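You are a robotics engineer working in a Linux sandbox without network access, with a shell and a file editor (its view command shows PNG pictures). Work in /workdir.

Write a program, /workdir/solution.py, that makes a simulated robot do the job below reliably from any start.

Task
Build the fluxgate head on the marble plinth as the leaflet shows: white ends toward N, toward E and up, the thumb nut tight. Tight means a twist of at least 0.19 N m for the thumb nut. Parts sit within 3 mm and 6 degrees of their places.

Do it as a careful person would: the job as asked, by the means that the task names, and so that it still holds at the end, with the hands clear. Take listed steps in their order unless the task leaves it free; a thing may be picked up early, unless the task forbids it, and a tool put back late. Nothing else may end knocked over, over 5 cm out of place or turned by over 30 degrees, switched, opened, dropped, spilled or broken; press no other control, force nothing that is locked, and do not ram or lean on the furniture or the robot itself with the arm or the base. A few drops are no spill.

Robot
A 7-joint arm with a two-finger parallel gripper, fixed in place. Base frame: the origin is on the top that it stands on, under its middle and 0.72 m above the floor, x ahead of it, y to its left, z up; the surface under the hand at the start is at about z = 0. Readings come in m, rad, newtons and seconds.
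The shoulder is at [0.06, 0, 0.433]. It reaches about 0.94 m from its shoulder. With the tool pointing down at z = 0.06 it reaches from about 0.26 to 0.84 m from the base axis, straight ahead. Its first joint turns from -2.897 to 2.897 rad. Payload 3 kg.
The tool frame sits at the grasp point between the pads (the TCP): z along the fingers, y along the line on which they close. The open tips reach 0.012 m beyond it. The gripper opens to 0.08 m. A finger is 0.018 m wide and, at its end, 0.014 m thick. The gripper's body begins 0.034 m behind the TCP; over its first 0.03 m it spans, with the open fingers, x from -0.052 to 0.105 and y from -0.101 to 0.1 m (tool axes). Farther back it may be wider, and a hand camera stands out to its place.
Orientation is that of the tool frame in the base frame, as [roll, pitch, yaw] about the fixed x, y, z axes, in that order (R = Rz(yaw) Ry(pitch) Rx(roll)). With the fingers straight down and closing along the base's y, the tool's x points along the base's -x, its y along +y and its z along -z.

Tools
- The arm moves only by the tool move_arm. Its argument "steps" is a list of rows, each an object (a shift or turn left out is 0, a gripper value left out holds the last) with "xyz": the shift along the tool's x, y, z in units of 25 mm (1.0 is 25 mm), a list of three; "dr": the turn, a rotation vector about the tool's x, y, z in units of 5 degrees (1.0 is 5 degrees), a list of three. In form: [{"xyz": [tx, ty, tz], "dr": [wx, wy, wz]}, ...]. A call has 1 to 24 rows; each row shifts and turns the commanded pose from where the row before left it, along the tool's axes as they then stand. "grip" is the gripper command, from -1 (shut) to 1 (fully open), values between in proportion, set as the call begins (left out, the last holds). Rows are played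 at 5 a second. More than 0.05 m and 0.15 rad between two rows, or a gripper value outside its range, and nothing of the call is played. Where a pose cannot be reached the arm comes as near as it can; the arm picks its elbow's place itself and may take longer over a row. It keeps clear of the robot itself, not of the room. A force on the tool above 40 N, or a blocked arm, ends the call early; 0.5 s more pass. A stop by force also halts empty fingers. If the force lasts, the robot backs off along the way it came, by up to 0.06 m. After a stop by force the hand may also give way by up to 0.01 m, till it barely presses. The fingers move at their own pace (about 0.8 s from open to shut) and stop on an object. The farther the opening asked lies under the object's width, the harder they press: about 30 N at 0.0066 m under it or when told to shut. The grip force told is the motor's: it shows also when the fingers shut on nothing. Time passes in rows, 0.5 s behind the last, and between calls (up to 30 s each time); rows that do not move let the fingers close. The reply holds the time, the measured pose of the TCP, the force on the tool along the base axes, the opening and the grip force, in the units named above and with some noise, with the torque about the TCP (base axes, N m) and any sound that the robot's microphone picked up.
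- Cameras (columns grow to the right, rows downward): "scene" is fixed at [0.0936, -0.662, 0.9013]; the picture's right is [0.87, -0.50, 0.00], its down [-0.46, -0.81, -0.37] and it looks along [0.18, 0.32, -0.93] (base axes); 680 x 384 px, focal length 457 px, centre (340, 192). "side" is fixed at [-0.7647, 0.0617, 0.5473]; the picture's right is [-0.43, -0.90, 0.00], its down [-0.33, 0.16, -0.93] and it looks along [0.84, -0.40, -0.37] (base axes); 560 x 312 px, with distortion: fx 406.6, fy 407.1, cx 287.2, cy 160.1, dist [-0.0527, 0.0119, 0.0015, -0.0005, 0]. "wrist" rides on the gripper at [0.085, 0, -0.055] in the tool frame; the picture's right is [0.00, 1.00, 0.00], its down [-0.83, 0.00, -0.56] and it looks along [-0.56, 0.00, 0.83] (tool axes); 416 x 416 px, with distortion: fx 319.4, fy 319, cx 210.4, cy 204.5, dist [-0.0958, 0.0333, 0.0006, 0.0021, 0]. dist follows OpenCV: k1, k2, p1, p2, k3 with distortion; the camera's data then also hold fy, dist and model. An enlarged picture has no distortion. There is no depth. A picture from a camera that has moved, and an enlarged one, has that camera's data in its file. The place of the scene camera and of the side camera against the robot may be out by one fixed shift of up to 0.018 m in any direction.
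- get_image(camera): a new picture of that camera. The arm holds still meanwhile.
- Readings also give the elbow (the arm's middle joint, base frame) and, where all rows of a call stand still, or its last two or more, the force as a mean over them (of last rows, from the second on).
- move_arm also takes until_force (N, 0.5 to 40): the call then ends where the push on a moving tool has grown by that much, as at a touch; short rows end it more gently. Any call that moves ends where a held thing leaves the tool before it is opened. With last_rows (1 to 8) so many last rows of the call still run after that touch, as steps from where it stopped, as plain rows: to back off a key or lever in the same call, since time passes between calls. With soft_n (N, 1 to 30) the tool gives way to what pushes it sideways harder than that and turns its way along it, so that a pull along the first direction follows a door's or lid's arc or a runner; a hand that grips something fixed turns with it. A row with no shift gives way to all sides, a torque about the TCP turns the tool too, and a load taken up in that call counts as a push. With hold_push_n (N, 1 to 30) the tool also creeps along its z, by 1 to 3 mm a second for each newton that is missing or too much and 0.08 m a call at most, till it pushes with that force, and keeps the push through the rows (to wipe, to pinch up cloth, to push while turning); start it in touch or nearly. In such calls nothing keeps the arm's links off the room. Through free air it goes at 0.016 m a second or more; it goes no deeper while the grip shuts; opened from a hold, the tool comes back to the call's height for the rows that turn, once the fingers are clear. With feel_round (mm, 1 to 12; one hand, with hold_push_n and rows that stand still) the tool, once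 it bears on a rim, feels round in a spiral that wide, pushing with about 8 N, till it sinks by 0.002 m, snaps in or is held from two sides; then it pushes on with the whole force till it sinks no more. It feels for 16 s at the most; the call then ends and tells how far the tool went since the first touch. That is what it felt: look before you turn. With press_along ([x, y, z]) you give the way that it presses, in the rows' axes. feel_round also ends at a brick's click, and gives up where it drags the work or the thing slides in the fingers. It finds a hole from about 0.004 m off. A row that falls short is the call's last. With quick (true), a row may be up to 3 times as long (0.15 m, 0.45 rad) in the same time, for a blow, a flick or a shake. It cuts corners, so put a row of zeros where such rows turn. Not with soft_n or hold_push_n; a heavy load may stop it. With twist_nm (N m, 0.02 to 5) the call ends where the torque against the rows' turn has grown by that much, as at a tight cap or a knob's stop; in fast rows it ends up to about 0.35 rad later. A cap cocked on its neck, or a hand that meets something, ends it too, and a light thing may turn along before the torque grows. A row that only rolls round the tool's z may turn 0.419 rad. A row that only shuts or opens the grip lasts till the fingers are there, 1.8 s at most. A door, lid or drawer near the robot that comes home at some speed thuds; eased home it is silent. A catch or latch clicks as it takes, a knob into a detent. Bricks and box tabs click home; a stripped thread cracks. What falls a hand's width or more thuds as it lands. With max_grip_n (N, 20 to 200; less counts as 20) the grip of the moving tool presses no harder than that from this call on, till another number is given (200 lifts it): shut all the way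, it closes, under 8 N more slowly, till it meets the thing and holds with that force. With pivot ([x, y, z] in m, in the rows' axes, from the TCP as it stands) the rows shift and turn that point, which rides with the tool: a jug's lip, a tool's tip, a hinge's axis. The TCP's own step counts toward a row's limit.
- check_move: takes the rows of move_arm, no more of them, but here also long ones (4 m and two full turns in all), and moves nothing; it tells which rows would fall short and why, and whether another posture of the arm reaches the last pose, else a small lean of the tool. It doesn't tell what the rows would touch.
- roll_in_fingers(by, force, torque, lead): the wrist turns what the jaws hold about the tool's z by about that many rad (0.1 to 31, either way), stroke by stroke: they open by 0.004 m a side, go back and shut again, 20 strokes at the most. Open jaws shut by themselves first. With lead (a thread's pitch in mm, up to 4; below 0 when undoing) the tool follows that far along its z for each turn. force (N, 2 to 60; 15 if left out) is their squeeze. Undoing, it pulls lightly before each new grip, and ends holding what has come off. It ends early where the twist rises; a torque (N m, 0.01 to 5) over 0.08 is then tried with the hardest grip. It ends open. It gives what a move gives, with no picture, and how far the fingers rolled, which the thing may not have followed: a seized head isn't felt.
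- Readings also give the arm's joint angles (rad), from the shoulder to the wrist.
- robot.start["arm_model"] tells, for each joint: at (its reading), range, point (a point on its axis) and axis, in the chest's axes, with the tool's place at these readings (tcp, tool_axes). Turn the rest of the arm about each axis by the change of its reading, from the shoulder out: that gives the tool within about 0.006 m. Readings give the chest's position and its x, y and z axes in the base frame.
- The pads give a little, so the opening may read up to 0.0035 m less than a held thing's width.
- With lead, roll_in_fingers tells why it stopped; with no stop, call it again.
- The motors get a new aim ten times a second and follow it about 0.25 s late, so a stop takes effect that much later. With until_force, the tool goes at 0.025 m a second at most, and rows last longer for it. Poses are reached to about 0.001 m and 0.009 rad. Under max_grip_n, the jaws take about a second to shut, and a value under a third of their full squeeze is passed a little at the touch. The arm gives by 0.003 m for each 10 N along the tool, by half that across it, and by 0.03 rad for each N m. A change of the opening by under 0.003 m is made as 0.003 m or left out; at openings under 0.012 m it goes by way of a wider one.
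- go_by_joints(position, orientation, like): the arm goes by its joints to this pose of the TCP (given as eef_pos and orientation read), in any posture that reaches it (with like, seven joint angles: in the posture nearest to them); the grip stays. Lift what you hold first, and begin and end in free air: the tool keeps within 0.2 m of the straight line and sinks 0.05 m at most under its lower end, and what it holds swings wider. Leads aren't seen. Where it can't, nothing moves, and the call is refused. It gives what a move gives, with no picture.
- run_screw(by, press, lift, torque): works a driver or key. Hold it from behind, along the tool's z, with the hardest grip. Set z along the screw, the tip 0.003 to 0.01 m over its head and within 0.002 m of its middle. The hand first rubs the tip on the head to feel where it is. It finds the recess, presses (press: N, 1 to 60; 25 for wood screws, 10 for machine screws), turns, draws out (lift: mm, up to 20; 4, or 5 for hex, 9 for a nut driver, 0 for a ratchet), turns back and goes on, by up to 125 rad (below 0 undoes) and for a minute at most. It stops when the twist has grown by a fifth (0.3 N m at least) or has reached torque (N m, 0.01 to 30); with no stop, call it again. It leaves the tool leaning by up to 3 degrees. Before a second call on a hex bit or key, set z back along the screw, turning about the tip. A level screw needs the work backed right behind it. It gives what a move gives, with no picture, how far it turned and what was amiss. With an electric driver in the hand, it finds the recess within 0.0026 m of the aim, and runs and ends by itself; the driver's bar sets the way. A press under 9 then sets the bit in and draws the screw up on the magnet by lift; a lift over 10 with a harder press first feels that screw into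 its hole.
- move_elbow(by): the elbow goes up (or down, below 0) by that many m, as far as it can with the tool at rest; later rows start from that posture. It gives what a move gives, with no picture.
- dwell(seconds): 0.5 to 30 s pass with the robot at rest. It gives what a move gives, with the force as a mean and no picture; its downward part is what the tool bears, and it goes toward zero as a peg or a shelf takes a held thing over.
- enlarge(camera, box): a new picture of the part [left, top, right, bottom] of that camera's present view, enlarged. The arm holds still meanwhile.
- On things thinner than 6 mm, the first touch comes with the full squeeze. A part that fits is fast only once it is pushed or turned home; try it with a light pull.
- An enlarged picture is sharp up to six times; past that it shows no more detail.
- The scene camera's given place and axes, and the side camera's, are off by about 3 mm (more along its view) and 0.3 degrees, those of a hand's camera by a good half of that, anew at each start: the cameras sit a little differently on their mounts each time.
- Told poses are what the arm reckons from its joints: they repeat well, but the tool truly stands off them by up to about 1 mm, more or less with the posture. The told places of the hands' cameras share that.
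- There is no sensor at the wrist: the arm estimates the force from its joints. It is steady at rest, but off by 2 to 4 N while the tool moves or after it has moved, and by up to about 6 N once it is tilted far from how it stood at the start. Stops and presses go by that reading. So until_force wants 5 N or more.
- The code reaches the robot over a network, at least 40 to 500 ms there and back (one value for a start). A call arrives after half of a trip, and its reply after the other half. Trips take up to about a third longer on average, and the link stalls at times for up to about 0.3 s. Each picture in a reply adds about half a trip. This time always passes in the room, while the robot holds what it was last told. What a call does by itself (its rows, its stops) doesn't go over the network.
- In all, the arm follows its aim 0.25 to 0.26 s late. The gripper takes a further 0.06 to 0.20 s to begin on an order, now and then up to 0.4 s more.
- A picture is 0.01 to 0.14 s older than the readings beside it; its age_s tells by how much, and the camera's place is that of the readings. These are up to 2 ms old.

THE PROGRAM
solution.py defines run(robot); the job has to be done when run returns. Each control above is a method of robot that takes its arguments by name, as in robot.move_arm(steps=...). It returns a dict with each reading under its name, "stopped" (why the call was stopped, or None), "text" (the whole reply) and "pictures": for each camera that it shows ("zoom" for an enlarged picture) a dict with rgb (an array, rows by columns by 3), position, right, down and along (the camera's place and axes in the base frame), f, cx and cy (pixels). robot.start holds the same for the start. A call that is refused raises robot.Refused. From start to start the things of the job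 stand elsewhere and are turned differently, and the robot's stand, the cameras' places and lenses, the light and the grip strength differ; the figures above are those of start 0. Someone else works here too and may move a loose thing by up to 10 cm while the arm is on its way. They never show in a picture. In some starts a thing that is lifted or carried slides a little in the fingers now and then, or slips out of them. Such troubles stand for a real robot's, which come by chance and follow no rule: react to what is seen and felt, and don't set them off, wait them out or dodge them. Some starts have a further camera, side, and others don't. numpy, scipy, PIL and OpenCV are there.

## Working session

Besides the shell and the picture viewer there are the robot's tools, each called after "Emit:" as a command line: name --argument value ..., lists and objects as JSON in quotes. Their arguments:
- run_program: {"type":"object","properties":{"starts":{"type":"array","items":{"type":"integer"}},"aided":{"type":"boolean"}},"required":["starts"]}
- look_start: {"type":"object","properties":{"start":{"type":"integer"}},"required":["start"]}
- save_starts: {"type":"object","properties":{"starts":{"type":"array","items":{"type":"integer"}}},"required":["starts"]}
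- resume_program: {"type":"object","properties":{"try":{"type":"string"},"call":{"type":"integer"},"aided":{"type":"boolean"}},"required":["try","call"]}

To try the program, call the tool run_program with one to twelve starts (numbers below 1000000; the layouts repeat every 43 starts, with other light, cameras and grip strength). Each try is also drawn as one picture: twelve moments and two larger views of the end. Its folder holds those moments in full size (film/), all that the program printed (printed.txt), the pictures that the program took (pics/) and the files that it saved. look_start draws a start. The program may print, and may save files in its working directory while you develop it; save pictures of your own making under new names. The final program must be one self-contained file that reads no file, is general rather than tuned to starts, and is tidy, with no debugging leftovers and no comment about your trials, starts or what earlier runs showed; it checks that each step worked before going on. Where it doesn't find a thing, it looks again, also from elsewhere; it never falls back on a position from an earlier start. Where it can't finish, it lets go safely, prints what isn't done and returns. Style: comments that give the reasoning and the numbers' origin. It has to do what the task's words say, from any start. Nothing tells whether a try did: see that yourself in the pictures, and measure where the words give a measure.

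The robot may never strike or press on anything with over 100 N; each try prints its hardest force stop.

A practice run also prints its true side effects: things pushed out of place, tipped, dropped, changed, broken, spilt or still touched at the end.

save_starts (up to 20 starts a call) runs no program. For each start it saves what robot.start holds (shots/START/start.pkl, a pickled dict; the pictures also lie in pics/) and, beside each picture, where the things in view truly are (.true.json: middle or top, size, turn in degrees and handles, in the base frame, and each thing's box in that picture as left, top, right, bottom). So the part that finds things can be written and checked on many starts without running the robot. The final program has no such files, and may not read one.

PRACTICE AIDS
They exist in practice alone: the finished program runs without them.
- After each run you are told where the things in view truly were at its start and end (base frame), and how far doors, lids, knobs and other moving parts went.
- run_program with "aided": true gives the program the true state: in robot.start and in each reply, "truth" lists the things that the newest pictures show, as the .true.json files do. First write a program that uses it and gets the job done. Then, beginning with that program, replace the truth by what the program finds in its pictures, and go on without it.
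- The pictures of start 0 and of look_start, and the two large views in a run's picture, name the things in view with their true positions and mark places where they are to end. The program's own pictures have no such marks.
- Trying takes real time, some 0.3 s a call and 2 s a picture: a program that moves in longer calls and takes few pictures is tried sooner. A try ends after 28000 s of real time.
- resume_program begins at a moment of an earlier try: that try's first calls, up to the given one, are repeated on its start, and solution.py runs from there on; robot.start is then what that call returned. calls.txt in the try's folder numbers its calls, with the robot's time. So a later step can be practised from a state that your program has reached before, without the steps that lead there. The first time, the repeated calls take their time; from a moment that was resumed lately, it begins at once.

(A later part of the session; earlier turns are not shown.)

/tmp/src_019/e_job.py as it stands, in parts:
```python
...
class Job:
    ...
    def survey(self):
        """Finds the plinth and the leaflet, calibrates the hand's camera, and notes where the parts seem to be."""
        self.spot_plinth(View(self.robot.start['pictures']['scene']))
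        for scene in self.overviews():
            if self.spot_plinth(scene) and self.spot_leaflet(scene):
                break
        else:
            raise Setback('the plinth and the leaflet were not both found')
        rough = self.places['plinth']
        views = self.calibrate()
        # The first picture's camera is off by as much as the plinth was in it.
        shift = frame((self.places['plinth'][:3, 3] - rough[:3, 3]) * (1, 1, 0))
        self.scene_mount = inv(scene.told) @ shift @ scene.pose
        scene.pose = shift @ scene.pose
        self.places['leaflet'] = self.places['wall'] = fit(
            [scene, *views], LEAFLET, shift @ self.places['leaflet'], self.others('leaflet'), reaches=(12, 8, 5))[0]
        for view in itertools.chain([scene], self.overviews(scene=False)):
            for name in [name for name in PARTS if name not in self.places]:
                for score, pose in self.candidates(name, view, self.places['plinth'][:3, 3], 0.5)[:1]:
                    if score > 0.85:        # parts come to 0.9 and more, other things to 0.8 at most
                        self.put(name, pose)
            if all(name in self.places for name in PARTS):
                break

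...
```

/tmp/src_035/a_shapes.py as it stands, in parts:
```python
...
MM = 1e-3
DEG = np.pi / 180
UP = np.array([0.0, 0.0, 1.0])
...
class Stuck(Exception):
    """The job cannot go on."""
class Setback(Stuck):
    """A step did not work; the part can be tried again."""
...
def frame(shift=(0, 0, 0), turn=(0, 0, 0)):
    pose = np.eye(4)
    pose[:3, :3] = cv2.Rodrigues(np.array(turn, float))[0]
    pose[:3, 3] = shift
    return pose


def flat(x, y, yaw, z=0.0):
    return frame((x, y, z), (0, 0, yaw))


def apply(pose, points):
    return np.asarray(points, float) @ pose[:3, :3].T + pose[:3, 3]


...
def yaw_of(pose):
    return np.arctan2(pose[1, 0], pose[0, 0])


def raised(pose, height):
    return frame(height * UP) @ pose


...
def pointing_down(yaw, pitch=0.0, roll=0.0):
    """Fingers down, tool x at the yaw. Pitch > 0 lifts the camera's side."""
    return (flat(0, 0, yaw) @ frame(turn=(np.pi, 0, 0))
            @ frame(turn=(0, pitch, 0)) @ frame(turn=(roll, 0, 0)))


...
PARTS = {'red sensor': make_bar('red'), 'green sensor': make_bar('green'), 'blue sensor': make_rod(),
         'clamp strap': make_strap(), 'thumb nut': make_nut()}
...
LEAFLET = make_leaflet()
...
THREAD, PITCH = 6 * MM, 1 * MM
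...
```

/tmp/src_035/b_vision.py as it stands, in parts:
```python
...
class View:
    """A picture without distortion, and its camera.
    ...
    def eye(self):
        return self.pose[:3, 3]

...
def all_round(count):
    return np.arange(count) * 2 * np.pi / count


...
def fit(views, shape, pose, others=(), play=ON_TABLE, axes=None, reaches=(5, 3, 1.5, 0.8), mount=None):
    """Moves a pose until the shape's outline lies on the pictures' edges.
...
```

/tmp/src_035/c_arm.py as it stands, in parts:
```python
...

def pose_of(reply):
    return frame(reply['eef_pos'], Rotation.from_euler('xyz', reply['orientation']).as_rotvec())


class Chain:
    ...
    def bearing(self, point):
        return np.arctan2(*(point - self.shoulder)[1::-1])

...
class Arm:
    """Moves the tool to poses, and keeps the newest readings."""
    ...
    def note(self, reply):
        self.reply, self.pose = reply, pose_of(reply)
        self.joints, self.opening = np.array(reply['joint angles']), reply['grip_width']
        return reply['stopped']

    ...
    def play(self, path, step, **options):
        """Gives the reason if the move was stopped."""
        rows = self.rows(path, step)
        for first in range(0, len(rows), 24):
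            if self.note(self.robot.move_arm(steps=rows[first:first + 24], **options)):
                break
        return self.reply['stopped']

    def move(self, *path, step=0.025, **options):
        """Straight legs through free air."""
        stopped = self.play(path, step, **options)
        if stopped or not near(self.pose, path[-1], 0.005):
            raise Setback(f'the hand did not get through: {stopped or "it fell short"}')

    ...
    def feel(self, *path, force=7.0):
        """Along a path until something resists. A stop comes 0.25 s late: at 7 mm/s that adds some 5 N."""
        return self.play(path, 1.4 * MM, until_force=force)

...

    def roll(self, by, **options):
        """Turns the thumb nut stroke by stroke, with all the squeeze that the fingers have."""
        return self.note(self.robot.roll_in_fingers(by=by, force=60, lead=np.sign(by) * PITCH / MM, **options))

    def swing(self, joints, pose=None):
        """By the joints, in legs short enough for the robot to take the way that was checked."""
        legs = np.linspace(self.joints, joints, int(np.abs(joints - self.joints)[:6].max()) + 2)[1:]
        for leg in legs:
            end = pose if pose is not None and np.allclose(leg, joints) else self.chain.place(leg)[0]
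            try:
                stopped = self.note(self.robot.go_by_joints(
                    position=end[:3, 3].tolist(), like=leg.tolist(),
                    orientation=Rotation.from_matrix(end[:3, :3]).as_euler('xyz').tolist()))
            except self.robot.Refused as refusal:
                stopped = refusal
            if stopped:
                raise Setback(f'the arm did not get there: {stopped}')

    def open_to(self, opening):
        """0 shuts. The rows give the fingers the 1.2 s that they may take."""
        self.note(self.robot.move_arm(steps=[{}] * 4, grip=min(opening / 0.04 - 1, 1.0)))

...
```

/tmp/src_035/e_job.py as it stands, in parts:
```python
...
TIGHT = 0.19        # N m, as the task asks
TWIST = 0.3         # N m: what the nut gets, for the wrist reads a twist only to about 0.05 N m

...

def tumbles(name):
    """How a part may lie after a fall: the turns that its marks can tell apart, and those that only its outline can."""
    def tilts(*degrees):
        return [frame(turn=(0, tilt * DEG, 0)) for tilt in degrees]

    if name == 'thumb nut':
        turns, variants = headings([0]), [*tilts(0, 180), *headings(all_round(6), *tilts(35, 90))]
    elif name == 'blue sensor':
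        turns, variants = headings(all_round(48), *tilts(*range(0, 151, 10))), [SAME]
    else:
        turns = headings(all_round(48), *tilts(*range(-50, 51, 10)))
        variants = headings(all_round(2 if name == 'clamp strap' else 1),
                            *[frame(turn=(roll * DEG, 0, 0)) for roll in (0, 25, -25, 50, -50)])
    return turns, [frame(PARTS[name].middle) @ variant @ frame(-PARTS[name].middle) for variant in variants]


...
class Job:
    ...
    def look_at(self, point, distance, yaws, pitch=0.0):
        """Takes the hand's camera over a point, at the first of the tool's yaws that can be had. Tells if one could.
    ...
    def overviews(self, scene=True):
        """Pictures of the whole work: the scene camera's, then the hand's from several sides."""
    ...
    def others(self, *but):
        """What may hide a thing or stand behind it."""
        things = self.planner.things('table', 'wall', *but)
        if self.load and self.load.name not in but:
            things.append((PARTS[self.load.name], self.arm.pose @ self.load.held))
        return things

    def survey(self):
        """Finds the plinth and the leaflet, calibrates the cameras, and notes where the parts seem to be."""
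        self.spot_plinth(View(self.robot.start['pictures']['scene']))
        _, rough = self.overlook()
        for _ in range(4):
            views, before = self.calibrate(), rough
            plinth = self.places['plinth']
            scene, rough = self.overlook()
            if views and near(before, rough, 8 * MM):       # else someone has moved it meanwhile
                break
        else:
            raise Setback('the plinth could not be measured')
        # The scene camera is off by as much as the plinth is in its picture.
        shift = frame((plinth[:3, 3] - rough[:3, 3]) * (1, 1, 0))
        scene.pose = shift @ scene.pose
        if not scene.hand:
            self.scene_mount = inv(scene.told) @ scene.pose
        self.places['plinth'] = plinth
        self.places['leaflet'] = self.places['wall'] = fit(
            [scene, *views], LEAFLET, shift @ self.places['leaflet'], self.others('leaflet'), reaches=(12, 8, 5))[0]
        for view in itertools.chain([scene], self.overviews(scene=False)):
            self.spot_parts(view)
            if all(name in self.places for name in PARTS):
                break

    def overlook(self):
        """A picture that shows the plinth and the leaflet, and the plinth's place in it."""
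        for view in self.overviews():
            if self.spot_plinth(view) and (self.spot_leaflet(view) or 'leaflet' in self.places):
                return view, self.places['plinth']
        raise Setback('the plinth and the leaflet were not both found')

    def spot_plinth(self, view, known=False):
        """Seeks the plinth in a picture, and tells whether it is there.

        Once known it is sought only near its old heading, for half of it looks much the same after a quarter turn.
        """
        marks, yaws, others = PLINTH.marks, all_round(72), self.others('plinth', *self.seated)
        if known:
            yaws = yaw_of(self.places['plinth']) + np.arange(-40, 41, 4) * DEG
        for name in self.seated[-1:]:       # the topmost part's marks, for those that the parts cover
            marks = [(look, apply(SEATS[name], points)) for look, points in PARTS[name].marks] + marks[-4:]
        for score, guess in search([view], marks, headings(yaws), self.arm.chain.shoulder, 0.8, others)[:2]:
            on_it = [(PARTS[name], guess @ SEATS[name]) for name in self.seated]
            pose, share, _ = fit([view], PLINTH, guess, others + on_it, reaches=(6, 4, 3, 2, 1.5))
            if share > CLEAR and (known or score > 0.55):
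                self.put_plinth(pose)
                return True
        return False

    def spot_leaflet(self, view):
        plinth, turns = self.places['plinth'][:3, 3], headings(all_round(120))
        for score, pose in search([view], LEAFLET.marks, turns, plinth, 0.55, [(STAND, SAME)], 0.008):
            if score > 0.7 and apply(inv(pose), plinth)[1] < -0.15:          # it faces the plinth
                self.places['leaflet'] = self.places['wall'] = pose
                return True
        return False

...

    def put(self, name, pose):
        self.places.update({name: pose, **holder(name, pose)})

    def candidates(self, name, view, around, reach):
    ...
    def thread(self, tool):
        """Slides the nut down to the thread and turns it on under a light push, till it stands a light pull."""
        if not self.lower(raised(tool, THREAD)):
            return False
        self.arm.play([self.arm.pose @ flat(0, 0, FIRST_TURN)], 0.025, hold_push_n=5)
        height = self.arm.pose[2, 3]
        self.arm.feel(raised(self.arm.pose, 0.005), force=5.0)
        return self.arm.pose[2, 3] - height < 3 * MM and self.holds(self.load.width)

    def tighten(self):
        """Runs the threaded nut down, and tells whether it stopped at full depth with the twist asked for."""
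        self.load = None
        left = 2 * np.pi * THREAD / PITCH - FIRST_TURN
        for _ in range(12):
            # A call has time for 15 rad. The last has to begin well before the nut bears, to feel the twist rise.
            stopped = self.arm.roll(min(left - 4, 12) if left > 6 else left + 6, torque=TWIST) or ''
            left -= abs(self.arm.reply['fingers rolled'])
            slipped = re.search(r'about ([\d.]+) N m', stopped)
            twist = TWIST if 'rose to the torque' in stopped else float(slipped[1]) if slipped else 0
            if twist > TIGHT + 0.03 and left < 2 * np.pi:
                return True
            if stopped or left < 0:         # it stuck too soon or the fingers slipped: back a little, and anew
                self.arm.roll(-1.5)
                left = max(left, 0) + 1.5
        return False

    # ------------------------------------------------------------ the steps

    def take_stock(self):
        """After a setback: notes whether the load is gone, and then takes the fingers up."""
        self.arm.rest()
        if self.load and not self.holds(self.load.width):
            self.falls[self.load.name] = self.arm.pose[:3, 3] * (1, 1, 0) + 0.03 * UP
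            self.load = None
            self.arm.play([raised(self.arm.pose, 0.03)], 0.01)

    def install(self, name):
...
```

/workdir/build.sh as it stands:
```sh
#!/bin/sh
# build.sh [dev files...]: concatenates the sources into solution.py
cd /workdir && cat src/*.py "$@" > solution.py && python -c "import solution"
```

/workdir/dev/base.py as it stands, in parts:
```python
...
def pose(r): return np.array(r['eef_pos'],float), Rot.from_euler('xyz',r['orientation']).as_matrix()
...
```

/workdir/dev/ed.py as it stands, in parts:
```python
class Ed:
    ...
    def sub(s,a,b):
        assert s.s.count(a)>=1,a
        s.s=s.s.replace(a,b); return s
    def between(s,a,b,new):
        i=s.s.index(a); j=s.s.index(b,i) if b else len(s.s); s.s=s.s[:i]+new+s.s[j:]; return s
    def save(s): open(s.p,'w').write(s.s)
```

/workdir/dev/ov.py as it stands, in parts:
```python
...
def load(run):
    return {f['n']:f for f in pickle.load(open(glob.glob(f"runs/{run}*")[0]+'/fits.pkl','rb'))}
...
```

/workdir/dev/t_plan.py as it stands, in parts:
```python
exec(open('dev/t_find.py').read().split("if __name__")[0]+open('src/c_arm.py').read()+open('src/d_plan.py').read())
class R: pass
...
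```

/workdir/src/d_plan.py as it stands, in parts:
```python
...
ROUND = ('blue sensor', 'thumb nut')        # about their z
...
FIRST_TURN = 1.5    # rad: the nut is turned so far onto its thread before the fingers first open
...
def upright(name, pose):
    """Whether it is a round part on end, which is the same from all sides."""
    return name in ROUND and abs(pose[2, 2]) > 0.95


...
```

Emit:
resume_program --try "035_start239" --call 212 --aided true

```text
start 239: the program ran to its end; ended at 711 s after 106 calls; force stops 0; side effects: none; picture: runs/040_start239/film.png
truly, at the start (base frame, m): marble plinth middle [0.293, -0.372, 0.05], turned -143.0 degrees; fluxgate sensor middle [0.112, -0.245, 0.008], turned -146.0 degrees; fluxgate sensor middle [0.146, -0.325, 0.008], turned 12.0 degrees; fluxgate sensor middle [0.473, -0.416, 0.043], turned -31.0 degrees; clamp strap middle [0.301, -0.612, 0.019], turned 54.0 degrees; thumb nut middle [0.102, -0.451, 0.007], turned 89.0 degrees; leaflet middle [0.407, -0.088, 0.133], turned -45.0 degrees; sensor block middle [0.473, -0.416, 0.01], turned -31.0 degrees
truly, at the end (base frame, m): marble plinth middle [0.293, -0.371, 0.05], turned -143.0 degrees; fluxgate sensor middle [0.293, -0.372, 0.052], turned -53.0 degrees; fluxgate sensor middle [0.293, -0.372, 0.069], turned -143.0 degrees; fluxgate sensor middle [0.286, -0.419, 0.082], turned -53.0 degrees; clamp strap middle [0.292, -0.374, 0.082], turned -99.0 degrees; thumb nut middle [0.3, -0.324, 0.093], turned 118.0 degrees; sensor block middle [0.473, -0.417, 0.01], turned -31.0 degrees; leaflet middle [0.407, -0.088, 0.133], turned -45.0 degrees; strap rest middle [0.3, -0.614, 0.007], turned 54.0 degrees
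open [0.18, 0.17, 0.13, 0.0, 0.07, 0.02] [-0.908  0.431 -0.009  2.642  0.084  0.068 -1.133]
shut [0.03, -0.11, 0.11] 21.8 119.0
7:0.31/25.1 5:0.25/25.1 3:0.23/25.4 1:0.08/25.4 29:0.02/25.4 27:0.07/25.1 25:0.1/25.1 23:0.19/25.1 21:0.24/24.8 19:0.13/24.8 17:0.35/24.6 15:0.34/24.6 13:0.23/24.6 11:0.32/24.8 9:0.28/24.8 7:0.3/25.1 5:0.32/25.1 3:0.18/25.1 1:0.15/25.4 29:0.23/25.4 27:0.2/25.4 25:0.2/25.4 23:0.17/25.1 21:0.03/25.1 19:0.1/24.8 17:0.09/24.8 15:0.32/24.8 13:0.32/24.8 12:0.33/24.8 10:0.39/24.8 8:0.32/25.1 6:0.18/25.1 118.0
4:0.11,0.05,open 0.05,shut 0.1 | 2:0.09,-0.04,open -0.01,shut -0.05 | 30:-0.03,-0.14,open -0.13,shut -0.16 | 28:0.12,0.08,open 0.02,shut 0.06 | 26:0.09,-0.03,open 0.07,shut -0.01 | 24:0.09,-0.03,open 0.03,shut 0.04 | 22:0.06,0.0,open 0.0,shut -0.12 | 20:-0.11,-0.12,open -0.02,shut -0.03 | 18:0.01,-0.02,open -0.05,shut -0.06 | 16:0.23,0.19,open 0.08,shut 0.04 | 14:0.32,0.12,open 0.07,shut 0.2 | 12:0.2,0.01,open -0.06,shut 0.1 | 10:0.24,0.2,open 0.03,shut 0.13 | 8:0.27,0.17,open 0.14,shut 0.15 | 6:0.39,0.29,open 0.18,shut 0.25 | 4:0.38,0.29,open 0.21,shut 0.18 118.0
```

```bash
cd /workdir && cat > dev/x_twist.py <<'E'

def run(robot):
    arm = Arm(robot)
    def nut():
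        arm.note(robot.move_arm(steps=[{}]))
        t = [t for t in arm.reply.get('truth', []) if 'nut' in t['name']]
        return t[0].get('yaw') if t else None
    def turn(deg, step, **k):
        n = int(round(abs(deg) / step))
        while n > 0:
            if arm.note(robot.move_arm(steps=[{'dr': [0,0,np.sign(deg)*step/5]}]*min(n,24), **k)): break
            n -= 24
    centre = arm.pose[:3, 3].copy(); centre[2] = 0.101
    def back(z=0):
        n = int((arm.joints[6] + 2) / 0.419)
        if n > 0: arm.note(robot.move_arm(steps=[{'dr': [0,0,-4.8]}]*n))
        arm.play([frame(centre + z * UP) @ pointing_down(yaw_of(arm.pose))], 0.002)
    for force, T in ((60, .22), (60, .22), (60, .22), (60, .25), (60, .25), (15, .3), (15, .3), (8, .3), (8, .3), (15, .22)):
        r = robot.roll_in_fingers(by=2, force=force, torque=T); arm.note(r)
        print(force, T, r['t'], r.get('fingers rolled'), r.get('strokes'), r['stopped'], nut())
    for step, k in ((6, {}), (12, {}), (24, {}), (24, {})):
        back(); arm.open_to(0); turn(144, step, **k); s = arm.reply['stopped']; t = arm.reply['ft_torque'][2]; arm.open_to(0.04); print('stroke', step, s, t, nut())
    back(0.015); arm.open_to(0.016); arm.feel(raised(arm.pose, -0.01)); print(arm.pose[2, 3])
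    arm.note(robot.move_arm(steps=[{}]*8, hold_push_n=30)); turn(120, 12, hold_push_n=30)
    print('press', arm.reply['contact_force'], arm.reply['ft_torque'], arm.reply['stopped'], arm.opening); arm.play([raised(arm.pose, .02)], .005); arm.open_to(0.04); print(nut())
E
./build.sh dev/x_twist.py
```

```text
(no output)
```

Emit:
resume_program --try "035_start239" --call 212 --aided true

```text
start 239: the program ran to its end; ended at 863 s after 53 calls; force stops 1, the hardest at 41 N; side effects: none; picture: runs/041_start239/film.png
truly, at the start (base frame, m): marble plinth middle [0.293, -0.372, 0.05], turned -143.0 degrees; fluxgate sensor middle [0.112, -0.245, 0.008], turned -146.0 degrees; fluxgate sensor middle [0.146, -0.325, 0.008], turned 12.0 degrees; fluxgate sensor middle [0.473, -0.416, 0.043], turned -31.0 degrees; clamp strap middle [0.301, -0.612, 0.019], turned 54.0 degrees; thumb nut middle [0.102, -0.451, 0.007], turned 89.0 degrees; leaflet middle [0.407, -0.088, 0.133], turned -45.0 degrees; sensor block middle [0.473, -0.416, 0.01], turned -31.0 degrees
truly, at the end (base frame, m): marble plinth middle [0.293, -0.37, 0.05], turned -143.0 degrees; fluxgate sensor middle [0.293, -0.371, 0.052], turned -53.0 degrees; fluxgate sensor middle [0.293, -0.37, 0.069], turned -143.0 degrees; fluxgate sensor middle [0.287, -0.418, 0.082], turned -53.0 degrees; clamp strap middle [0.292, -0.373, 0.082], turned -98.0 degrees; thumb nut middle [0.299, -0.322, 0.093], turned 111.0 degrees; sensor block middle [0.473, -0.417, 0.01], turned -31.0 degrees; leaflet middle [0.407, -0.088, 0.133], turned -45.0 degrees; strap rest middle [0.3, -0.614, 0.007], turned 54.0 degrees
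60 0.22 586.9 0.401 2 the twist at the wrist rose to the torque asked for 119.0
60 0.22 597.4 2.007 2 None 119.0
60 0.22 642.8 2.007 4 None 119.0
60 0.25 664.7 0.035 2 the twist at the wrist rose to the torque asked for 119.0
60 0.25 683.2 2.007 2 None 119.0
15 0.3 712.8 2.007 3 None 119.0
15 0.3 735.6 2.007 2 None 118.0
8 0.3 766.3 2.007 3 None 118.0
8 0.3 789.1 2.007 3 None 118.0
15 0.22 801.7 0.035 2 the twist at the wrist rose to the torque asked for 118.0
stroke 6 None 0.12 118.0
stroke 12 None 0.21 117.0
stroke 24 None 0.34 117.0
stroke 24 None 0.33 117.0
0.1108
press [-0.6, 2.0, 8.4] [-0.09, 0.01, 0.0] stopped in row 5: the force on the tool passed its limit at 41 N (the readings are from after the stop); the commanded pose is now the measured one 0.0162
111.0
```

```bash
cd /workdir && cat > dev/x_twist.py <<'E'

def run(robot):
    arm = Arm(robot)
    def nut():
        t = [t for t in arm.reply.get('truth', []) if 'nut' in t['name']]
        return t[0].get('yaw') if t else None
    def turn(deg, step, **k):
        n = int(round(abs(deg) / step))
        while n > 0:
            if arm.note(robot.move_arm(steps=[{'dr': [0,0,np.sign(deg)*step/5]}]*min(n,24), **k)): break
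            n -= 24
    centre = arm.pose[:3, 3].copy(); centre[2] = 0.101
    def regrip(grip=200, q7=None):
        arm.open_to(0.04)
        if q7 is not None:
            n = int((arm.joints[6] - q7) / 0.419)
            if n > 0: arm.note(robot.move_arm(steps=[{'dr': [0,0,-4.8]}]*n))
            arm.play([frame(centre) @ pointing_down(yaw_of(arm.pose))], 0.002)
        arm.note(robot.move_arm(steps=[{}]*8, grip=-1, max_grip_n=grip))
    regrip(q7=-3.3); turn(204, 12); print('near', nut(), [t for t in arm.reply['truth'] if 'nut' in t['name']])
    for rep in range(4):
        regrip(q7=-2)
        out = []
        for i in range(22):
            turn(3, 3); out.append(f"{nut():.0f}:{arm.reply['ft_torque'][2]}")
            if 0 < nut() <= 138: break
        print(' '.join(out))
        regrip(); out = []
        for i in range(14):
            turn(-5, 5); out.append(f"{nut():.0f}:{arm.reply['ft_torque'][2]}")
            if nut() > 168: break
        print('  undo', ' '.join(out))
    arm.open_to(0.04)
E
./build.sh dev/x_twist.py
```

```text
(no output)
```

Emit:
resume_program --try "035_start242" --call 196 --aided true

```text
start 242: the program ran to its end; ended at 587 s after 119 calls; force stops 0; side effects: none; picture: runs/042_start242/film.png
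truly, at the start (base frame, m): marble plinth middle [0.436, 0.278, 0.05], turned 39.0 degrees; fluxgate sensor middle [0.285, 0.234, 0.008], turned 146.0 degrees; fluxgate sensor middle [0.244, 0.133, 0.008], turned 123.0 degrees; fluxgate sensor middle [0.588, 0.36, 0.043], turned 66.0 degrees; clamp strap middle [0.671, 0.423, 0.019], turned 129.0 degrees; thumb nut middle [0.562, 0.424, 0.007], turned 155.0 degrees; sensor block middle [0.588, 0.36, 0.01], turned 66.0 degrees
truly, at the end (base frame, m): marble plinth middle [0.434, 0.277, 0.05], turned 38.0 degrees; fluxgate sensor middle [0.435, 0.277, 0.052], turned 128.0 degrees; fluxgate sensor middle [0.434, 0.277, 0.069], turned 38.0 degrees; fluxgate sensor middle [0.44, 0.324, 0.082], turned 76.0 degrees; clamp strap middle [0.436, 0.279, 0.082], turned 83.0 degrees; thumb nut middle [0.429, 0.229, 0.093], turned 173.0 degrees; sensor block middle [0.588, 0.36, 0.01], turned 66.0 degrees; strap rest middle [0.672, 0.421, 0.007], turned 129.0 degrees; leaflet middle [0.316, 0.557, 0.133], turned 27.0 degrees
near -178.0 [{'name': 'thumb nut', 'centre': [0.429, 0.23, 0.093], 'size': [0.026, 0.026, 0.013], 'yaw': -178.0, 'tilt': 0, 'foot_top_z': [0.086, 0.099]}]
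179:-0.07 176:-0.09 172:-0.06 169:-0.02 166:0.0 163:0.04 160:-0.01 157:0.0 154:0.08 151:0.09 148:0.01 145:0.03 142:0.1 139:0.29 136:0.29
  undo 136:-0.22 140:-0.29 145:-0.11 150:-0.08 155:0.0 160:0.07 165:-0.02 170:0.04
167:-0.03 164:-0.02 161:0.02 158:0.04 155:-0.02 152:0.1 149:0.18 146:0.2 144:0.15 142:0.31 142:0.25 142:0.18 142:0.14 142:0.05 142:0.07 142:0.24 141:0.31 139:0.38 137:0.36
  undo 137:-0.2 140:-0.3 145:-0.14 150:-0.09 155:-0.03 160:0.02 166:0.04 171:-0.04
167:-0.01 164:-0.03 161:0.06 158:0.05 155:0.07 152:0.15 149:0.19 146:0.21 144:0.33 141:0.45 138:0.47
  undo 138:-0.19 142:-0.17 147:-0.14 152:-0.02 157:0.05 162:0.09 167:-0.01 172:0.1
169:0.07 167:0.01 164:-0.04 161:0.04 158:0.07 155:0.09 152:0.15 149:0.24 147:0.22 145:0.23 142:0.34 141:0.35 138:0.38
  undo 138:-0.29 142:-0.21 148:-0.06 153:0.06 158:0.04 163:-0.02 168:0.06 173:0.06
```

```bash
cd /workdir && python - <<'E'
import sys; sys.path.insert(0,'dev')
from ed import Ed
Ed('src/c_arm.py').between("    def roll(self","    def swing",'''    def roll(self, by, torque):
        """Turns the thumb nut on, stroke by stroke, till the torque is felt. Gives how far the fingers went."""
        self.note(self.robot.roll_in_fingers(by=by, force=SQUEEZE, lead=PITCH / MM, torque=torque))
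        return self.reply['fingers rolled']

    def nudge(self, turn):
        """Grips, turns about the tool's z and lets go. Gives the twist that stood against the turn.

        The joints' friction adds to the reading, but stays as it is while only the fingers open.
        """
        opening = self.opening
        self.note(self.robot.move_arm(steps=[{}] * 8 + [{'dr': [0, 0, turn / (5 * DEG)]}], grip=-1, max_grip_n=SQUEEZE))
        loaded = np.array(self.reply['ft_torque'])
        self.open_to(opening)
        return (self.reply['ft_torque'] - loaded) @ self.pose[:3, 2]

''').sub('''def pose_of(reply):''','''# The pads slip on the nut's knurl at about 0.012 N m for each newton of grip, and so act as a clutch.
SQUEEZE = 30


def pose_of(reply):''').save()
Ed('src/e_job.py').between("    def tighten(self","    # ------------------------------------------------------------ the steps",'''    def tighten(self):
        """Runs the threaded nut down, and tells whether it is tight there."""
        def centre(back):
            """Strokes shift the hand a little. It also turns back here, and farther if the wrist is near its limit."""
            back += max(self.arm.joints[6] + 0.8 - self.arm.chain.limits[6, 1], 0)
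            self.arm.move(frame(spot) @ pointing_down(yaw_of(self.arm.pose) + back))

        # The pads are long enough to start low; in each call they follow the thread by 2 mm.
        spot = self.arm.pose[:3, 3] - (THREAD - 2 * MM) * UP
        opening, self.load = self.load.width + 0.012, None
        left = 2 * np.pi * THREAD / PITCH - FIRST_TURN
        for _ in range(10):
            left -= self.arm.roll(np.clip(left + 2, 3, 13), TWIST)      # a call has time for 15 rad
            self.arm.open_to(opening)
            centre(0)
            if left < np.pi:
                # The knurl has 12 facets, and the pads bite best as they leave one. Ten nudges
                # 3 degrees apart try all of a facet; a third of them have to meet the twist.
                twists = []
                for _ in range(10):
                    twists.append(self.arm.nudge(21 * DEG))
                    centre(18 * DEG)
                if sorted(twists)[-3] > TIGHT + 0.02:
                    return True
        return False

''').save()
E
cat > dev/x_twist.py <<'E'

def run(robot):
    arm = Arm(robot)
    def nut():
        t = [t for t in arm.reply.get('truth', []) if 'nut' in t['name']]
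        return t[0].get('yaw') if t else None
    spot = arm.pose[:3, 3].copy(); spot[2] = 0.1025
    def centre(back):
        back += max(arm.joints[6] + 0.8 - arm.chain.limits[6, 1], 0)
        arm.move(frame(spot) @ pointing_down(yaw_of(arm.pose) + back))
    def test():
        tw = []; y = yaw_of(arm.pose)
        for _ in range(10):
            tw.append(arm.nudge(21 * DEG)); centre(18 * DEG)
        print(np.round(tw, 2).tolist(), nut(), arm.opening, round((y - yaw_of(arm.pose))/DEG), arm.reply['t'])
    arm.open_to(0.038); centre(0)
    for k in range(4): test()
    for cap in (30, 200):
        arm.note(robot.move_arm(steps=[{}], max_grip_n=cap))
        r = arm.roll(12, 2); print('cap', cap, r, arm.reply['stopped'], arm.reply.get('heard'), arm.reply['text'][-150:].replace('\n', ' ')); centre(0); print(nut())
    test()
E
./build.sh dev/x_twist.py
```

```text
(no output)
```

Emit:
resume_program --try "035_start242" --call 196 --aided true

```text
start 242: the program ran to its end; ended at 894 s after 158 calls; force stops 0; side effects: none; picture: runs/043_start242/film.png
truly, at the start (base frame, m): marble plinth middle [0.436, 0.278, 0.05], turned 39.0 degrees; fluxgate sensor middle [0.285, 0.234, 0.008], turned 146.0 degrees; fluxgate sensor middle [0.244, 0.133, 0.008], turned 123.0 degrees; fluxgate sensor middle [0.588, 0.36, 0.043], turned 66.0 degrees; clamp strap middle [0.671, 0.423, 0.019], turned 129.0 degrees; thumb nut middle [0.562, 0.424, 0.007], turned 155.0 degrees; sensor block middle [0.588, 0.36, 0.01], turned 66.0 degrees
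truly, at the end (base frame, m): marble plinth middle [0.435, 0.277, 0.05], turned 38.0 degrees; fluxgate sensor middle [0.435, 0.277, 0.052], turned 128.0 degrees; fluxgate sensor middle [0.435, 0.277, 0.069], turned 38.0 degrees; fluxgate sensor middle [0.441, 0.324, 0.082], turned 76.0 degrees; clamp strap middle [0.436, 0.279, 0.082], turned 83.0 degrees; thumb nut middle [0.43, 0.229, 0.093], turned 132.0 degrees; sensor block middle [0.588, 0.36, 0.01], turned 66.0 degrees; strap rest middle [0.672, 0.421, 0.007], turned 129.0 degrees; leaflet middle [0.316, 0.557, 0.133], turned 27.0 degrees
[0.03, -0.04, -0.01, 0.02, 0.0, -0.01, -0.03, -0.04, -0.03, -0.03] 177.0 0.0403 0 525.9
[0.05, 0.04, 0.08, 0.13, 0.13, 0.18, 0.11, 0.15, 0.09, 0.05] 140.0 0.0403 0 589.2
[0.11, 0.02, 0.09, 0.03, 0.12, 0.17, 0.18, 0.11, 0.17, 0.19] 140.0 0.0403 0 650.5
[0.15, 0.15, 0.03, 0.09, 0.08, 0.1, 0.15, 0.07, 0.11, 0.07] 139.0 0.0403 0 711.9
cap 30 12.008 None None .13, 0.678] chest position: [0.0001, -0.0001, 0.433] chest axes: [[1.0, 0.0, 0.0], [0.0, 1.0, 0.0], [0.0, 0.0, 1.0]] fingers rolled: 12.008 strokes: 5
138.0
cap 200 11.17 None None 177, 0.6712] chest position: [0.0001, -0.0001, 0.433] chest axes: [[1.0, 0.0, 0.0], [0.0, 1.0, 0.0], [0.0, 0.0, 1.0]] fingers rolled: 11.17 strokes: 9
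132.0
[0.16, 0.01, 0.14, 0.18, 0.2, 0.25, 0.23, 0.21, 0.23, 0.15] 132.0 0.0389 -26 894.1
```

Emit:
resume_program --try "035_start239" --call 211 --aided true

```text
start 239: the program ran to its end; ended at 958 s after 158 calls; force stops 0; side effects: none; picture: runs/044_start239/film.png
truly, at the start (base frame, m): marble plinth middle [0.293, -0.372, 0.05], turned -143.0 degrees; fluxgate sensor middle [0.112, -0.245, 0.008], turned -146.0 degrees; fluxgate sensor middle [0.146, -0.325, 0.008], turned 12.0 degrees; fluxgate sensor middle [0.473, -0.416, 0.043], turned -31.0 degrees; clamp strap middle [0.301, -0.612, 0.019], turned 54.0 degrees; thumb nut middle [0.102, -0.451, 0.007], turned 89.0 degrees; leaflet middle [0.407, -0.088, 0.133], turned -45.0 degrees; sensor block middle [0.473, -0.416, 0.01], turned -31.0 degrees
truly, at the end (base frame, m): marble plinth middle [0.294, -0.371, 0.05], turned -143.0 degrees; fluxgate sensor middle [0.294, -0.371, 0.052], turned -53.0 degrees; fluxgate sensor middle [0.294, -0.371, 0.069], turned -143.0 degrees; fluxgate sensor middle [0.287, -0.419, 0.082], turned -54.0 degrees; clamp strap middle [0.293, -0.374, 0.082], turned -99.0 degrees; thumb nut middle [0.301, -0.323, 0.093], turned 116.0 degrees; sensor block middle [0.473, -0.417, 0.01], turned -31.0 degrees; leaflet middle [0.407, -0.088, 0.133], turned -45.0 degrees; strap rest middle [0.3, -0.614, 0.007], turned 54.0 degrees
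[0.03, 0.04, -0.01, -0.02, -0.02, 0.02, -0.02, -0.08, -0.02, -0.02] 146.0 0.0389 -23 587.8
[0.04, 0.18, 0.06, 0.11, 0.14, 0.1, 0.11, 0.15, 0.1, 0.16] 119.0 0.0392 1 653.6
[0.09, 0.13, 0.09, 0.06, 0.13, 0.18, 0.12, 0.13, 0.16, 0.14] 118.0 0.0392 1 721.3
[0.11, 0.14, 0.12, 0.16, 0.11, 0.12, 0.11, 0.13, 0.13, 0.11] 118.0 0.0392 0 789.0
cap 30 12.008 None None 7, 0.676] chest position: [-0.0001, -0.0001, 0.4331] chest axes: [[1.0, 0.0, 0.0], [0.0, 1.0, 0.0], [0.0, 0.0, 1.0]] fingers rolled: 12.008 strokes: 5
117.0
cap 200 12.008 None None , 0.6809] chest position: [-0.0001, -0.0001, 0.4331] chest axes: [[1.0, 0.0, 0.0], [0.0, 1.0, 0.0], [0.0, 0.0, 1.0]] fingers rolled: 12.008 strokes: 5
117.0
[0.1, 0.2, 0.09, 0.1, 0.11, 0.04, 0.04, 0.03, -0.01, -0.03] 116.0 0.0386 30 958.0
```

```bash
cd /workdir && cat > dev/x_twist.py <<'E'

def run(robot):
    arm = Arm(robot)
    def nut():
        t = [t for t in arm.reply.get('truth', []) if 'nut' in t['name']]
        return t[0].get('yaw') if t else None
    spot = arm.pose[:3, 3].copy(); spot[2] = 0.1025
    def centre(back):
        back += max(arm.joints[6] + 1.8 - arm.chain.limits[6, 1], 0)
        arm.move(frame(spot) @ pointing_down(yaw_of(arm.pose) + back))
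    def nudge(rows, apart):
        rows = [{'dr': [0, 0, r / 5]} for r in rows]
        if apart: arm.open_to(0); arm.note(robot.move_arm(steps=rows))
        else: arm.note(robot.move_arm(steps=[{}] * 6 + rows, grip=-1))
        a = arm.reply['ft_torque'][2]; arm.open_to(0.036); return a - arm.reply['ft_torque'][2]
    for rows, apart in (([3], 0), ([3], 1), ([4.5, 4.5], 0), ([3, 3, 3], 0), ([9], 0)):
        centre(0)
        print(rows, apart, np.round([nudge(rows, apart) for _ in range(10)], 2).tolist(), nut(), arm.reply['t'])
E
./build.sh dev/x_twist.py
```

```text
(no output)
```

Emit:
resume_program --try "035_start239" --call 212 --aided true

```text
start 239: the program ran to its end; ended at 809 s after 115 calls; force stops 0; side effects: none; picture: runs/045_start239/film.png
truly, at the start (base frame, m): marble plinth middle [0.293, -0.372, 0.05], turned -143.0 degrees; fluxgate sensor middle [0.112, -0.245, 0.008], turned -146.0 degrees; fluxgate sensor middle [0.146, -0.325, 0.008], turned 12.0 degrees; fluxgate sensor middle [0.473, -0.416, 0.043], turned -31.0 degrees; clamp strap middle [0.301, -0.612, 0.019], turned 54.0 degrees; thumb nut middle [0.102, -0.451, 0.007], turned 89.0 degrees; leaflet middle [0.407, -0.088, 0.133], turned -45.0 degrees; sensor block middle [0.473, -0.416, 0.01], turned -31.0 degrees
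truly, at the end (base frame, m): marble plinth middle [0.292, -0.37, 0.05], turned -143.0 degrees; fluxgate sensor middle [0.292, -0.371, 0.052], turned -53.0 degrees; fluxgate sensor middle [0.292, -0.371, 0.069], turned -143.0 degrees; fluxgate sensor middle [0.286, -0.418, 0.082], turned -53.0 degrees; clamp strap middle [0.292, -0.373, 0.082], turned -98.0 degrees; thumb nut middle [0.299, -0.323, 0.093], turned 118.0 degrees; sensor block middle [0.473, -0.417, 0.01], turned -31.0 degrees; leaflet middle [0.407, -0.088, 0.133], turned -45.0 degrees; strap rest middle [0.3, -0.614, 0.007], turned 54.0 degrees
[3] 0 [0.13, 0.11, 0.02, 0.14, 0.07, -0.2, -0.06, 0.19, 0.26, 0.22] 119.0 616.0
[3] 1 [0.14, 0.17, 0.04, 0.1, 0.07, -0.04, -0.02, 0.15, 0.2, 0.21] 119.0 663.6
[4.5, 4.5] 0 [0.1, 0.06, 0.05, 0.2, 0.1, -0.07, 0.18, 0.03, 0.0, 0.18] 119.0 710.3
[3, 3, 3] 0 [0.06, 0.07, 0.18, 0.11, 0.02, 0.21, 0.08, -0.06, 0.16, 0.07] 118.0 761.6
[9] 0 [0.08, 0.15, 0.22, 0.09, -0.04, 0.19, 0.13, 0.01, 0.16, 0.05] 118.0 809.1
```

```bash
cd /workdir && python - <<'E'
import sys; sys.path.insert(0,'dev')
from ed import Ed
Ed('src/c_arm.py').sub('''        opening = self.opening
        self.note(self.robot.move_arm(steps=[{}] * 8 + [{'dr': [0, 0, turn / (5 * DEG)]}], grip=-1, max_grip_n=SQUEEZE))
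        loaded = np.array(self.reply['ft_torque'])
        self.open_to(opening)
''','''        self.note(self.robot.move_arm(steps=[{}] * 8 + [{'dr': [0, 0, turn / (5 * DEG)]}], grip=-1))
        loaded = np.array(self.reply['ft_torque'])
        self.open_to(self.opening + 0.012)
''').save()
Ed('src/e_job.py').sub("0.025, hold_push_n=5)","0.025, hold_push_n=5, max_grip_n=SQUEEZE)").between("    def tighten(self","    # ------------------------------------------------------------ the steps",'''    def tighten(self):
        """Runs the threaded nut down, and tells whether it then stands the twist asked for."""
        # The pads are long enough to be set low, with 2 mm left for following the thread in one call.
        spot = self.arm.pose[:3, 3] - (THREAD - 2 * MM) * UP
        left, self.load = 2 * np.pi * THREAD / PITCH - FIRST_TURN, None
        for _ in range(12):
            left -= self.arm.roll(np.clip(left + 2, 3, 13), TWIST)      # a call has time for 15 rad
            # The strokes shift the hand a little, and may leave the wrist at its limit.
            back = max(self.arm.joints[6] + 1 - self.arm.chain.limits[6, 1], 0)
            self.arm.open_to(0.04)
            self.arm.play([frame(spot) @ pointing_down(yaw_of(self.arm.pose) + back)], 2 * MM)
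            # The knurl has 12 facets, and the pads bite best as they leave one. Ten nudges
            # of 3 degrees try all of a facet; two of them have to meet the twist.
            if left < np.pi and sorted(self.arm.nudge(3 * DEG) for _ in range(10))[-2] >= TIGHT:
                return True
        return False

''').sub("TWIST = 0.3         # N m: what the nut gets, for the wrist reads a twist only to about 0.05 N m","TWIST = 0.3         # N m: what the nut gets if the grip allows, for a turning wrist reads only to about 0.1 N m").save()
E
grep -v '^   fit\|^candidates' runs/035_start245/trace.txt | grep -n '' | sed -n '18,92p' | cut -c1-175 | grep -v 'swing'
```

```text
20:can_follow True
21:open_to 0.031 f=0.0 t=76.3 [137.9, -269.5, 88.5] yaw -119.8 tilt 0.1 F=[0.9, 0.4, 1.3] w=0.0313 
22:play err [0.4, 0.1, -0.0] t=79.5 [127.0, -229.9, 39.4] yaw -119.9 tilt 0.1 F=[0.5, -0.7, 1.1] w=0.0313 
23:match red sensor None
24:match red sensor None
25:play err [-0.1, 0.0, -0.4] t=82.7 [137.9, -269.4, 88.0] yaw -120.3 tilt 0.3 F=[-0.2, 0.0, -0.7] w=0.0313 
26:!! pick: the red sensor has moved
27:Once more: the red sensor has moved.
28:play err [-0.4, -0.2, 0.2] t=85.4 [147.0, -302.6, 160.2] yaw -120.3 tilt 0.2 F=[0.4, 0.5, -2.1] w=0.0313 
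30:spot_plinth ===  True real 137s
31:open_to 0.080 f=0.1 t=92.3 [-275.4, -252.5, 339.7] yaw 36.8 tilt 0.1 F=[0.1, -0.9, -0.6] w=0.08 
35:match red sensor [163.6, -152.0, 8.3] yaw 50.0 tilt 1.1
36:examine === red sensor True real 178s
37:find === red sensor True real 178s
38:choose red sensor cost 8.0 [164.7, -152.1, 19.6] yaw 80.0 tilt 45.6 x 0 o 0.033
41:can_follow True
42:open_to 0.033 f=0.0 t=127.2 [166.3, -206.0, 72.1] yaw 80.1 tilt 45.6 F=[0.6, 1.0, -0.1] w=0.0333 
43:play err [-1.1, 0.4, -0.1] t=129.9 [164.0, -170.3, 37.7] yaw 79.8 tilt 45.4 F=[1.5, -0.9, 0.1] w=0.0333 
44:match red sensor [163.5, -151.9, 8.1] yaw 50.0 tilt 1.1
45:play err [0.4, -0.0, -0.1] t=132.2 [165.3, -167.7, 34.9] yaw 80.1 tilt 45.6 F=[0.8, -0.2, 0.5] w=0.0333 
46:play err [0.1, 0.3, 0.0] t=134.5 [164.7, -151.7, 19.6] yaw 80.1 tilt 45.6 F=[1.3, -0.5, 0.0] w=0.0333 
47:open_to 0.000 f=0.1 t=135.5 [164.6, -151.2, 20.3] yaw 80.0 tilt 45.6 F=[0.5, 0.1, -0.6] w=0.0238 stopped in row 1: the force on the tool passed its limit at 40 N (the readi
48:open_to 0.033 f=0.0 t=137.0 [164.7, -151.1, 20.0] yaw 80.1 tilt 45.6 F=[0.4, 0.2, -0.7] w=0.0328 
49:play err [-0.0, -0.4, 0.2] t=138.4 [165.8, -206.1, 72.3] yaw 80.1 tilt 45.5 F=[1.3, 1.1, -1.5] w=0.0328 
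50:!! pick: the fingers did not close on the red sensor
51:Once more: the fingers did not close on the red sensor.
52:play err [-0.2, -0.1, -0.2] t=141.1 [165.4, -206.0, 159.8] yaw 80.1 tilt 45.5 F=[0.8, 0.0, -0.8] w=0.0328 
54:spot_plinth ===  True real 226s
55:open_to 0.080 f=0.0 t=148.8 [-275.8, -251.9, 339.9] yaw 37.1 tilt 0.0 F=[0.0, -0.9, -1.5] w=0.08 
59:match red sensor [162.5, -151.4, 8.5] yaw 80.6 tilt 88.5
60:examine === red sensor True real 259s
61:find === red sensor True real 259s
62:choose red sensor cost 5.1 [161.8, -163.4, 19.6] yaw 80.6 tilt 35.8 x -12 o 0.02
65:can_follow True
66:open_to 0.020 f=0.1 t=184.3 [165.0, -207.0, 80.3] yaw 80.8 tilt 35.6 F=[1.0, 0.5, 0.3] w=0.0203 
67:play err [0.1, 0.0, 0.6] t=186.9 [163.1, -178.5, 41.3] yaw 80.5 tilt 36.1 F=[0.5, 0.0, 0.4] w=0.0203 
68:match red sensor [162.8, -151.0, 8.1] yaw 80.5 tilt 88.5
69:play err [-0.1, 0.6, -0.9] t=189.3 [163.0, -175.2, 36.6] yaw 80.8 tilt 35.7 F=[1.4, 0.3, -0.6] w=0.0203 
70:play err [0.2, -0.7, 0.5] t=191.6 [162.3, -163.7, 20.1] yaw 80.3 tilt 35.7 F=[-0.2, 0.6, 0.6] w=0.0203 
71:open_to 0.000 f=24.2 t=193.2 [162.2, -163.8, 20.2] yaw 80.2 tilt 35.7 F=[-0.1, 0.4, 0.8] w=0.0133 
72:play err [0.1, 1.0, -0.1] t=194.7 [162.2, -162.0, 39.5] yaw 80.5 tilt 36.0 F=[1.1, 0.7, -2.3] w=0.0133 
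73:play err [-0.4, -0.4, -0.1] t=196.3 [164.1, -195.4, 84.1] yaw 80.8 tilt 35.6 F=[0.5, 0.2, -1.2] w=0.0133 
74:sight_load held [3.66, -0.03, 16.53] x [0.807, 0.027, 0.59] z [-0.033, -0.995, 0.091]
75:pick === red sensor  real 298s
76:play err [-0.2, 0.2, 0.5] t=199.4 [163.9, -195.2, 160.9] yaw 80.8 tilt 35.6 F=[0.1, 0.1, -1.2] w=0.0133 
79:play err [0.0, -0.5, 4.0] t=217.2 [66.4, -461.1, 64.4] yaw 125.7 tilt 45.1 F=[-0.6, 1.6, 1.0] w=0.013 stopped in row 24: the force on the tool changed by as much as was ask
80:open_to 0.019 f=0.0 t=218.9 [66.4, -461.1, 64.4] yaw 125.7 tilt 45.1 F=[-0.4, 1.3, 0.9] w=0.0191 
81:play err [-0.1, 1.0, -0.1] t=221.0 [66.3, -460.1, 127.3] yaw 125.6 tilt 45.1 F=[-0.6, 0.9, -0.2] w=0.0191 
82:open_to 0.080 f=0.0 t=223.2 [66.3, -460.3, 127.3] yaw 125.7 tilt 45.1 F=[-0.6, 0.9, -0.3] w=0.08 
83:play err [0.3, 0.1, -0.2] t=224.3 [66.6, -460.2, 159.8] yaw 125.7 tilt 45.1 F=[0.3, 0.4, -0.8] w=0.08 
87:match red sensor None
88:examine === red sensor False real 368s
89:set_aside ===   real 368s
91:spot_plinth ===  True real 377s
92:open_to 0.080 f=0.1 t=256.5 [-275.6, -251.7, 339.8] yaw 37.0 tilt 0.3 F=[0.3, -0.8, -1.8] w=0.08 
```

View /workdir/runs/035_start245/film.png

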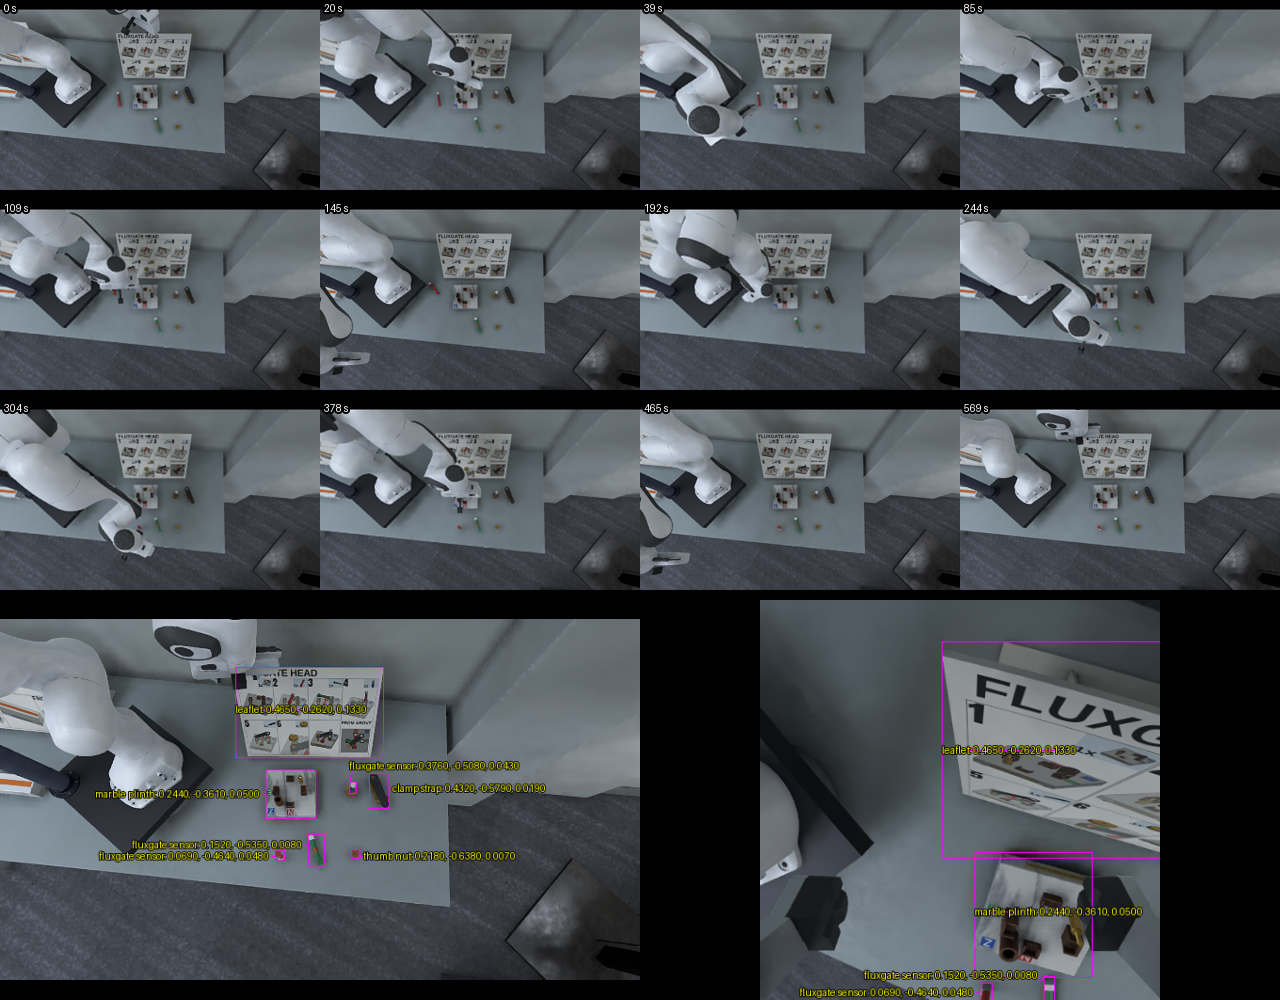

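```bash
cd /workdir && python - <<'E'
import sys; sys.path.insert(0,'dev')
from ed import Ed
Ed('src/e_job.py').sub("""        _, rough = self.overlook()
        for _ in range(4):""","""        scene, rough = self.overlook()
        glance = self.find_leaflet(scene)
        for _ in range(4):""").sub("""        self.places['leaflet'] = self.places['wall'] = fit(
            [scene, *views], LEAFLET, shift @ self.places['leaflet'], self.others('leaflet'), reaches=(12, 8, 5))[0]
""","""        self.spot_leaflet(scene)
        views += [scene, glance] if glance.hand else [scene]
        self.places['leaflet'] = self.places['wall'] = fit(
            views, LEAFLET, self.places['leaflet'], self.others('leaflet'), reaches=(12, 8, 5))[0]
""").between("    def overlook(self","    def spot_plinth",'''    def overlook(self):
        """A picture that shows the plinth, and the plinth's place in it."""
        for view in self.overviews():
            if self.spot_plinth(view):
                return view, self.places['plinth']
        raise Stuck('the plinth was not found')

    def find_leaflet(self, overview):
        """A picture that shows the leaflet: the overview, or one taken outward from high over the plinth."""
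        if self.spot_leaflet(overview):
            return overview
        plinth = self.places['plinth'][:3, 3]
        for pitch, turn in itertools.product((-15, -3), (90, 120, 60, 150, 30)):
            yaw = self.arm.chain.bearing(plinth) + turn * DEG
            if self.look_at(apply(flat(*plinth[:2], yaw), (0.33, 0, 0.1)), 0.55, [yaw + np.pi], pitch * DEG):
                view = self.eye.view()
                if self.spot_leaflet(view):
                    return view
        raise Stuck('the leaflet, which the arm has to keep clear of, was not found')

''').sub("raise Setback('the plinth could not be measured')","raise Stuck('the plinth could not be measured')").sub("""    def put(self, name, pose):
        self.places.update""","""    def put(self, name, pose):
        pose = top_up(name, pose)
        self.places.update""").sub('''def tumbles(name):''','''def top_up(name, pose):
    """A bar is the same after a quarter roll, the strap after half a roll: of these poses, the most upright."""
    middle = PARTS[name].middle
    rolls = all_round(1 if name in ROUND else 2 if name == 'clamp strap' else 4)
    return max((pose @ frame(middle, (roll, 0, 0)) @ frame(-middle) for roll in rolls), key=lambda same: same[2, 2])


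def tumbles(name):''').save()
E
cat > dev/x_leaf.py <<'E'

def run(robot):
    job = Job(robot)
    job.spot_plinth(View(robot.start['pictures']['scene']))
    scene, _ = job.overlook()
    p = lambda T: f'{(T[:2,3]*1e3).round()} {yaw_of(T)/DEG:.0f}'
    _search = search
    def s2(*a, **k):
        r = _search(*a, **k); print('   ', [f'{s:.2f} {p(T)}' for s, T in r]); return r
    globals()['search'] = s2
    print('scene', job.spot_leaflet(scene))
    job.places.pop('leaflet', 0); job.places.pop('wall', 0)
    spot = job.spot_leaflet
    job.spot_leaflet = lambda v: bool(v.hand) and spot(v)
    try: v = job.find_leaflet(scene)
    except Stuck as e: return print(e)
    r = fit([v], LEAFLET, job.places['leaflet'], job.others('leaflet'), reaches=(12, 8, 5)); print('hand', p(r[0]), round(r[1], 2))
E
./build.sh dev/x_leaf.py
```

```text
(no output)
```

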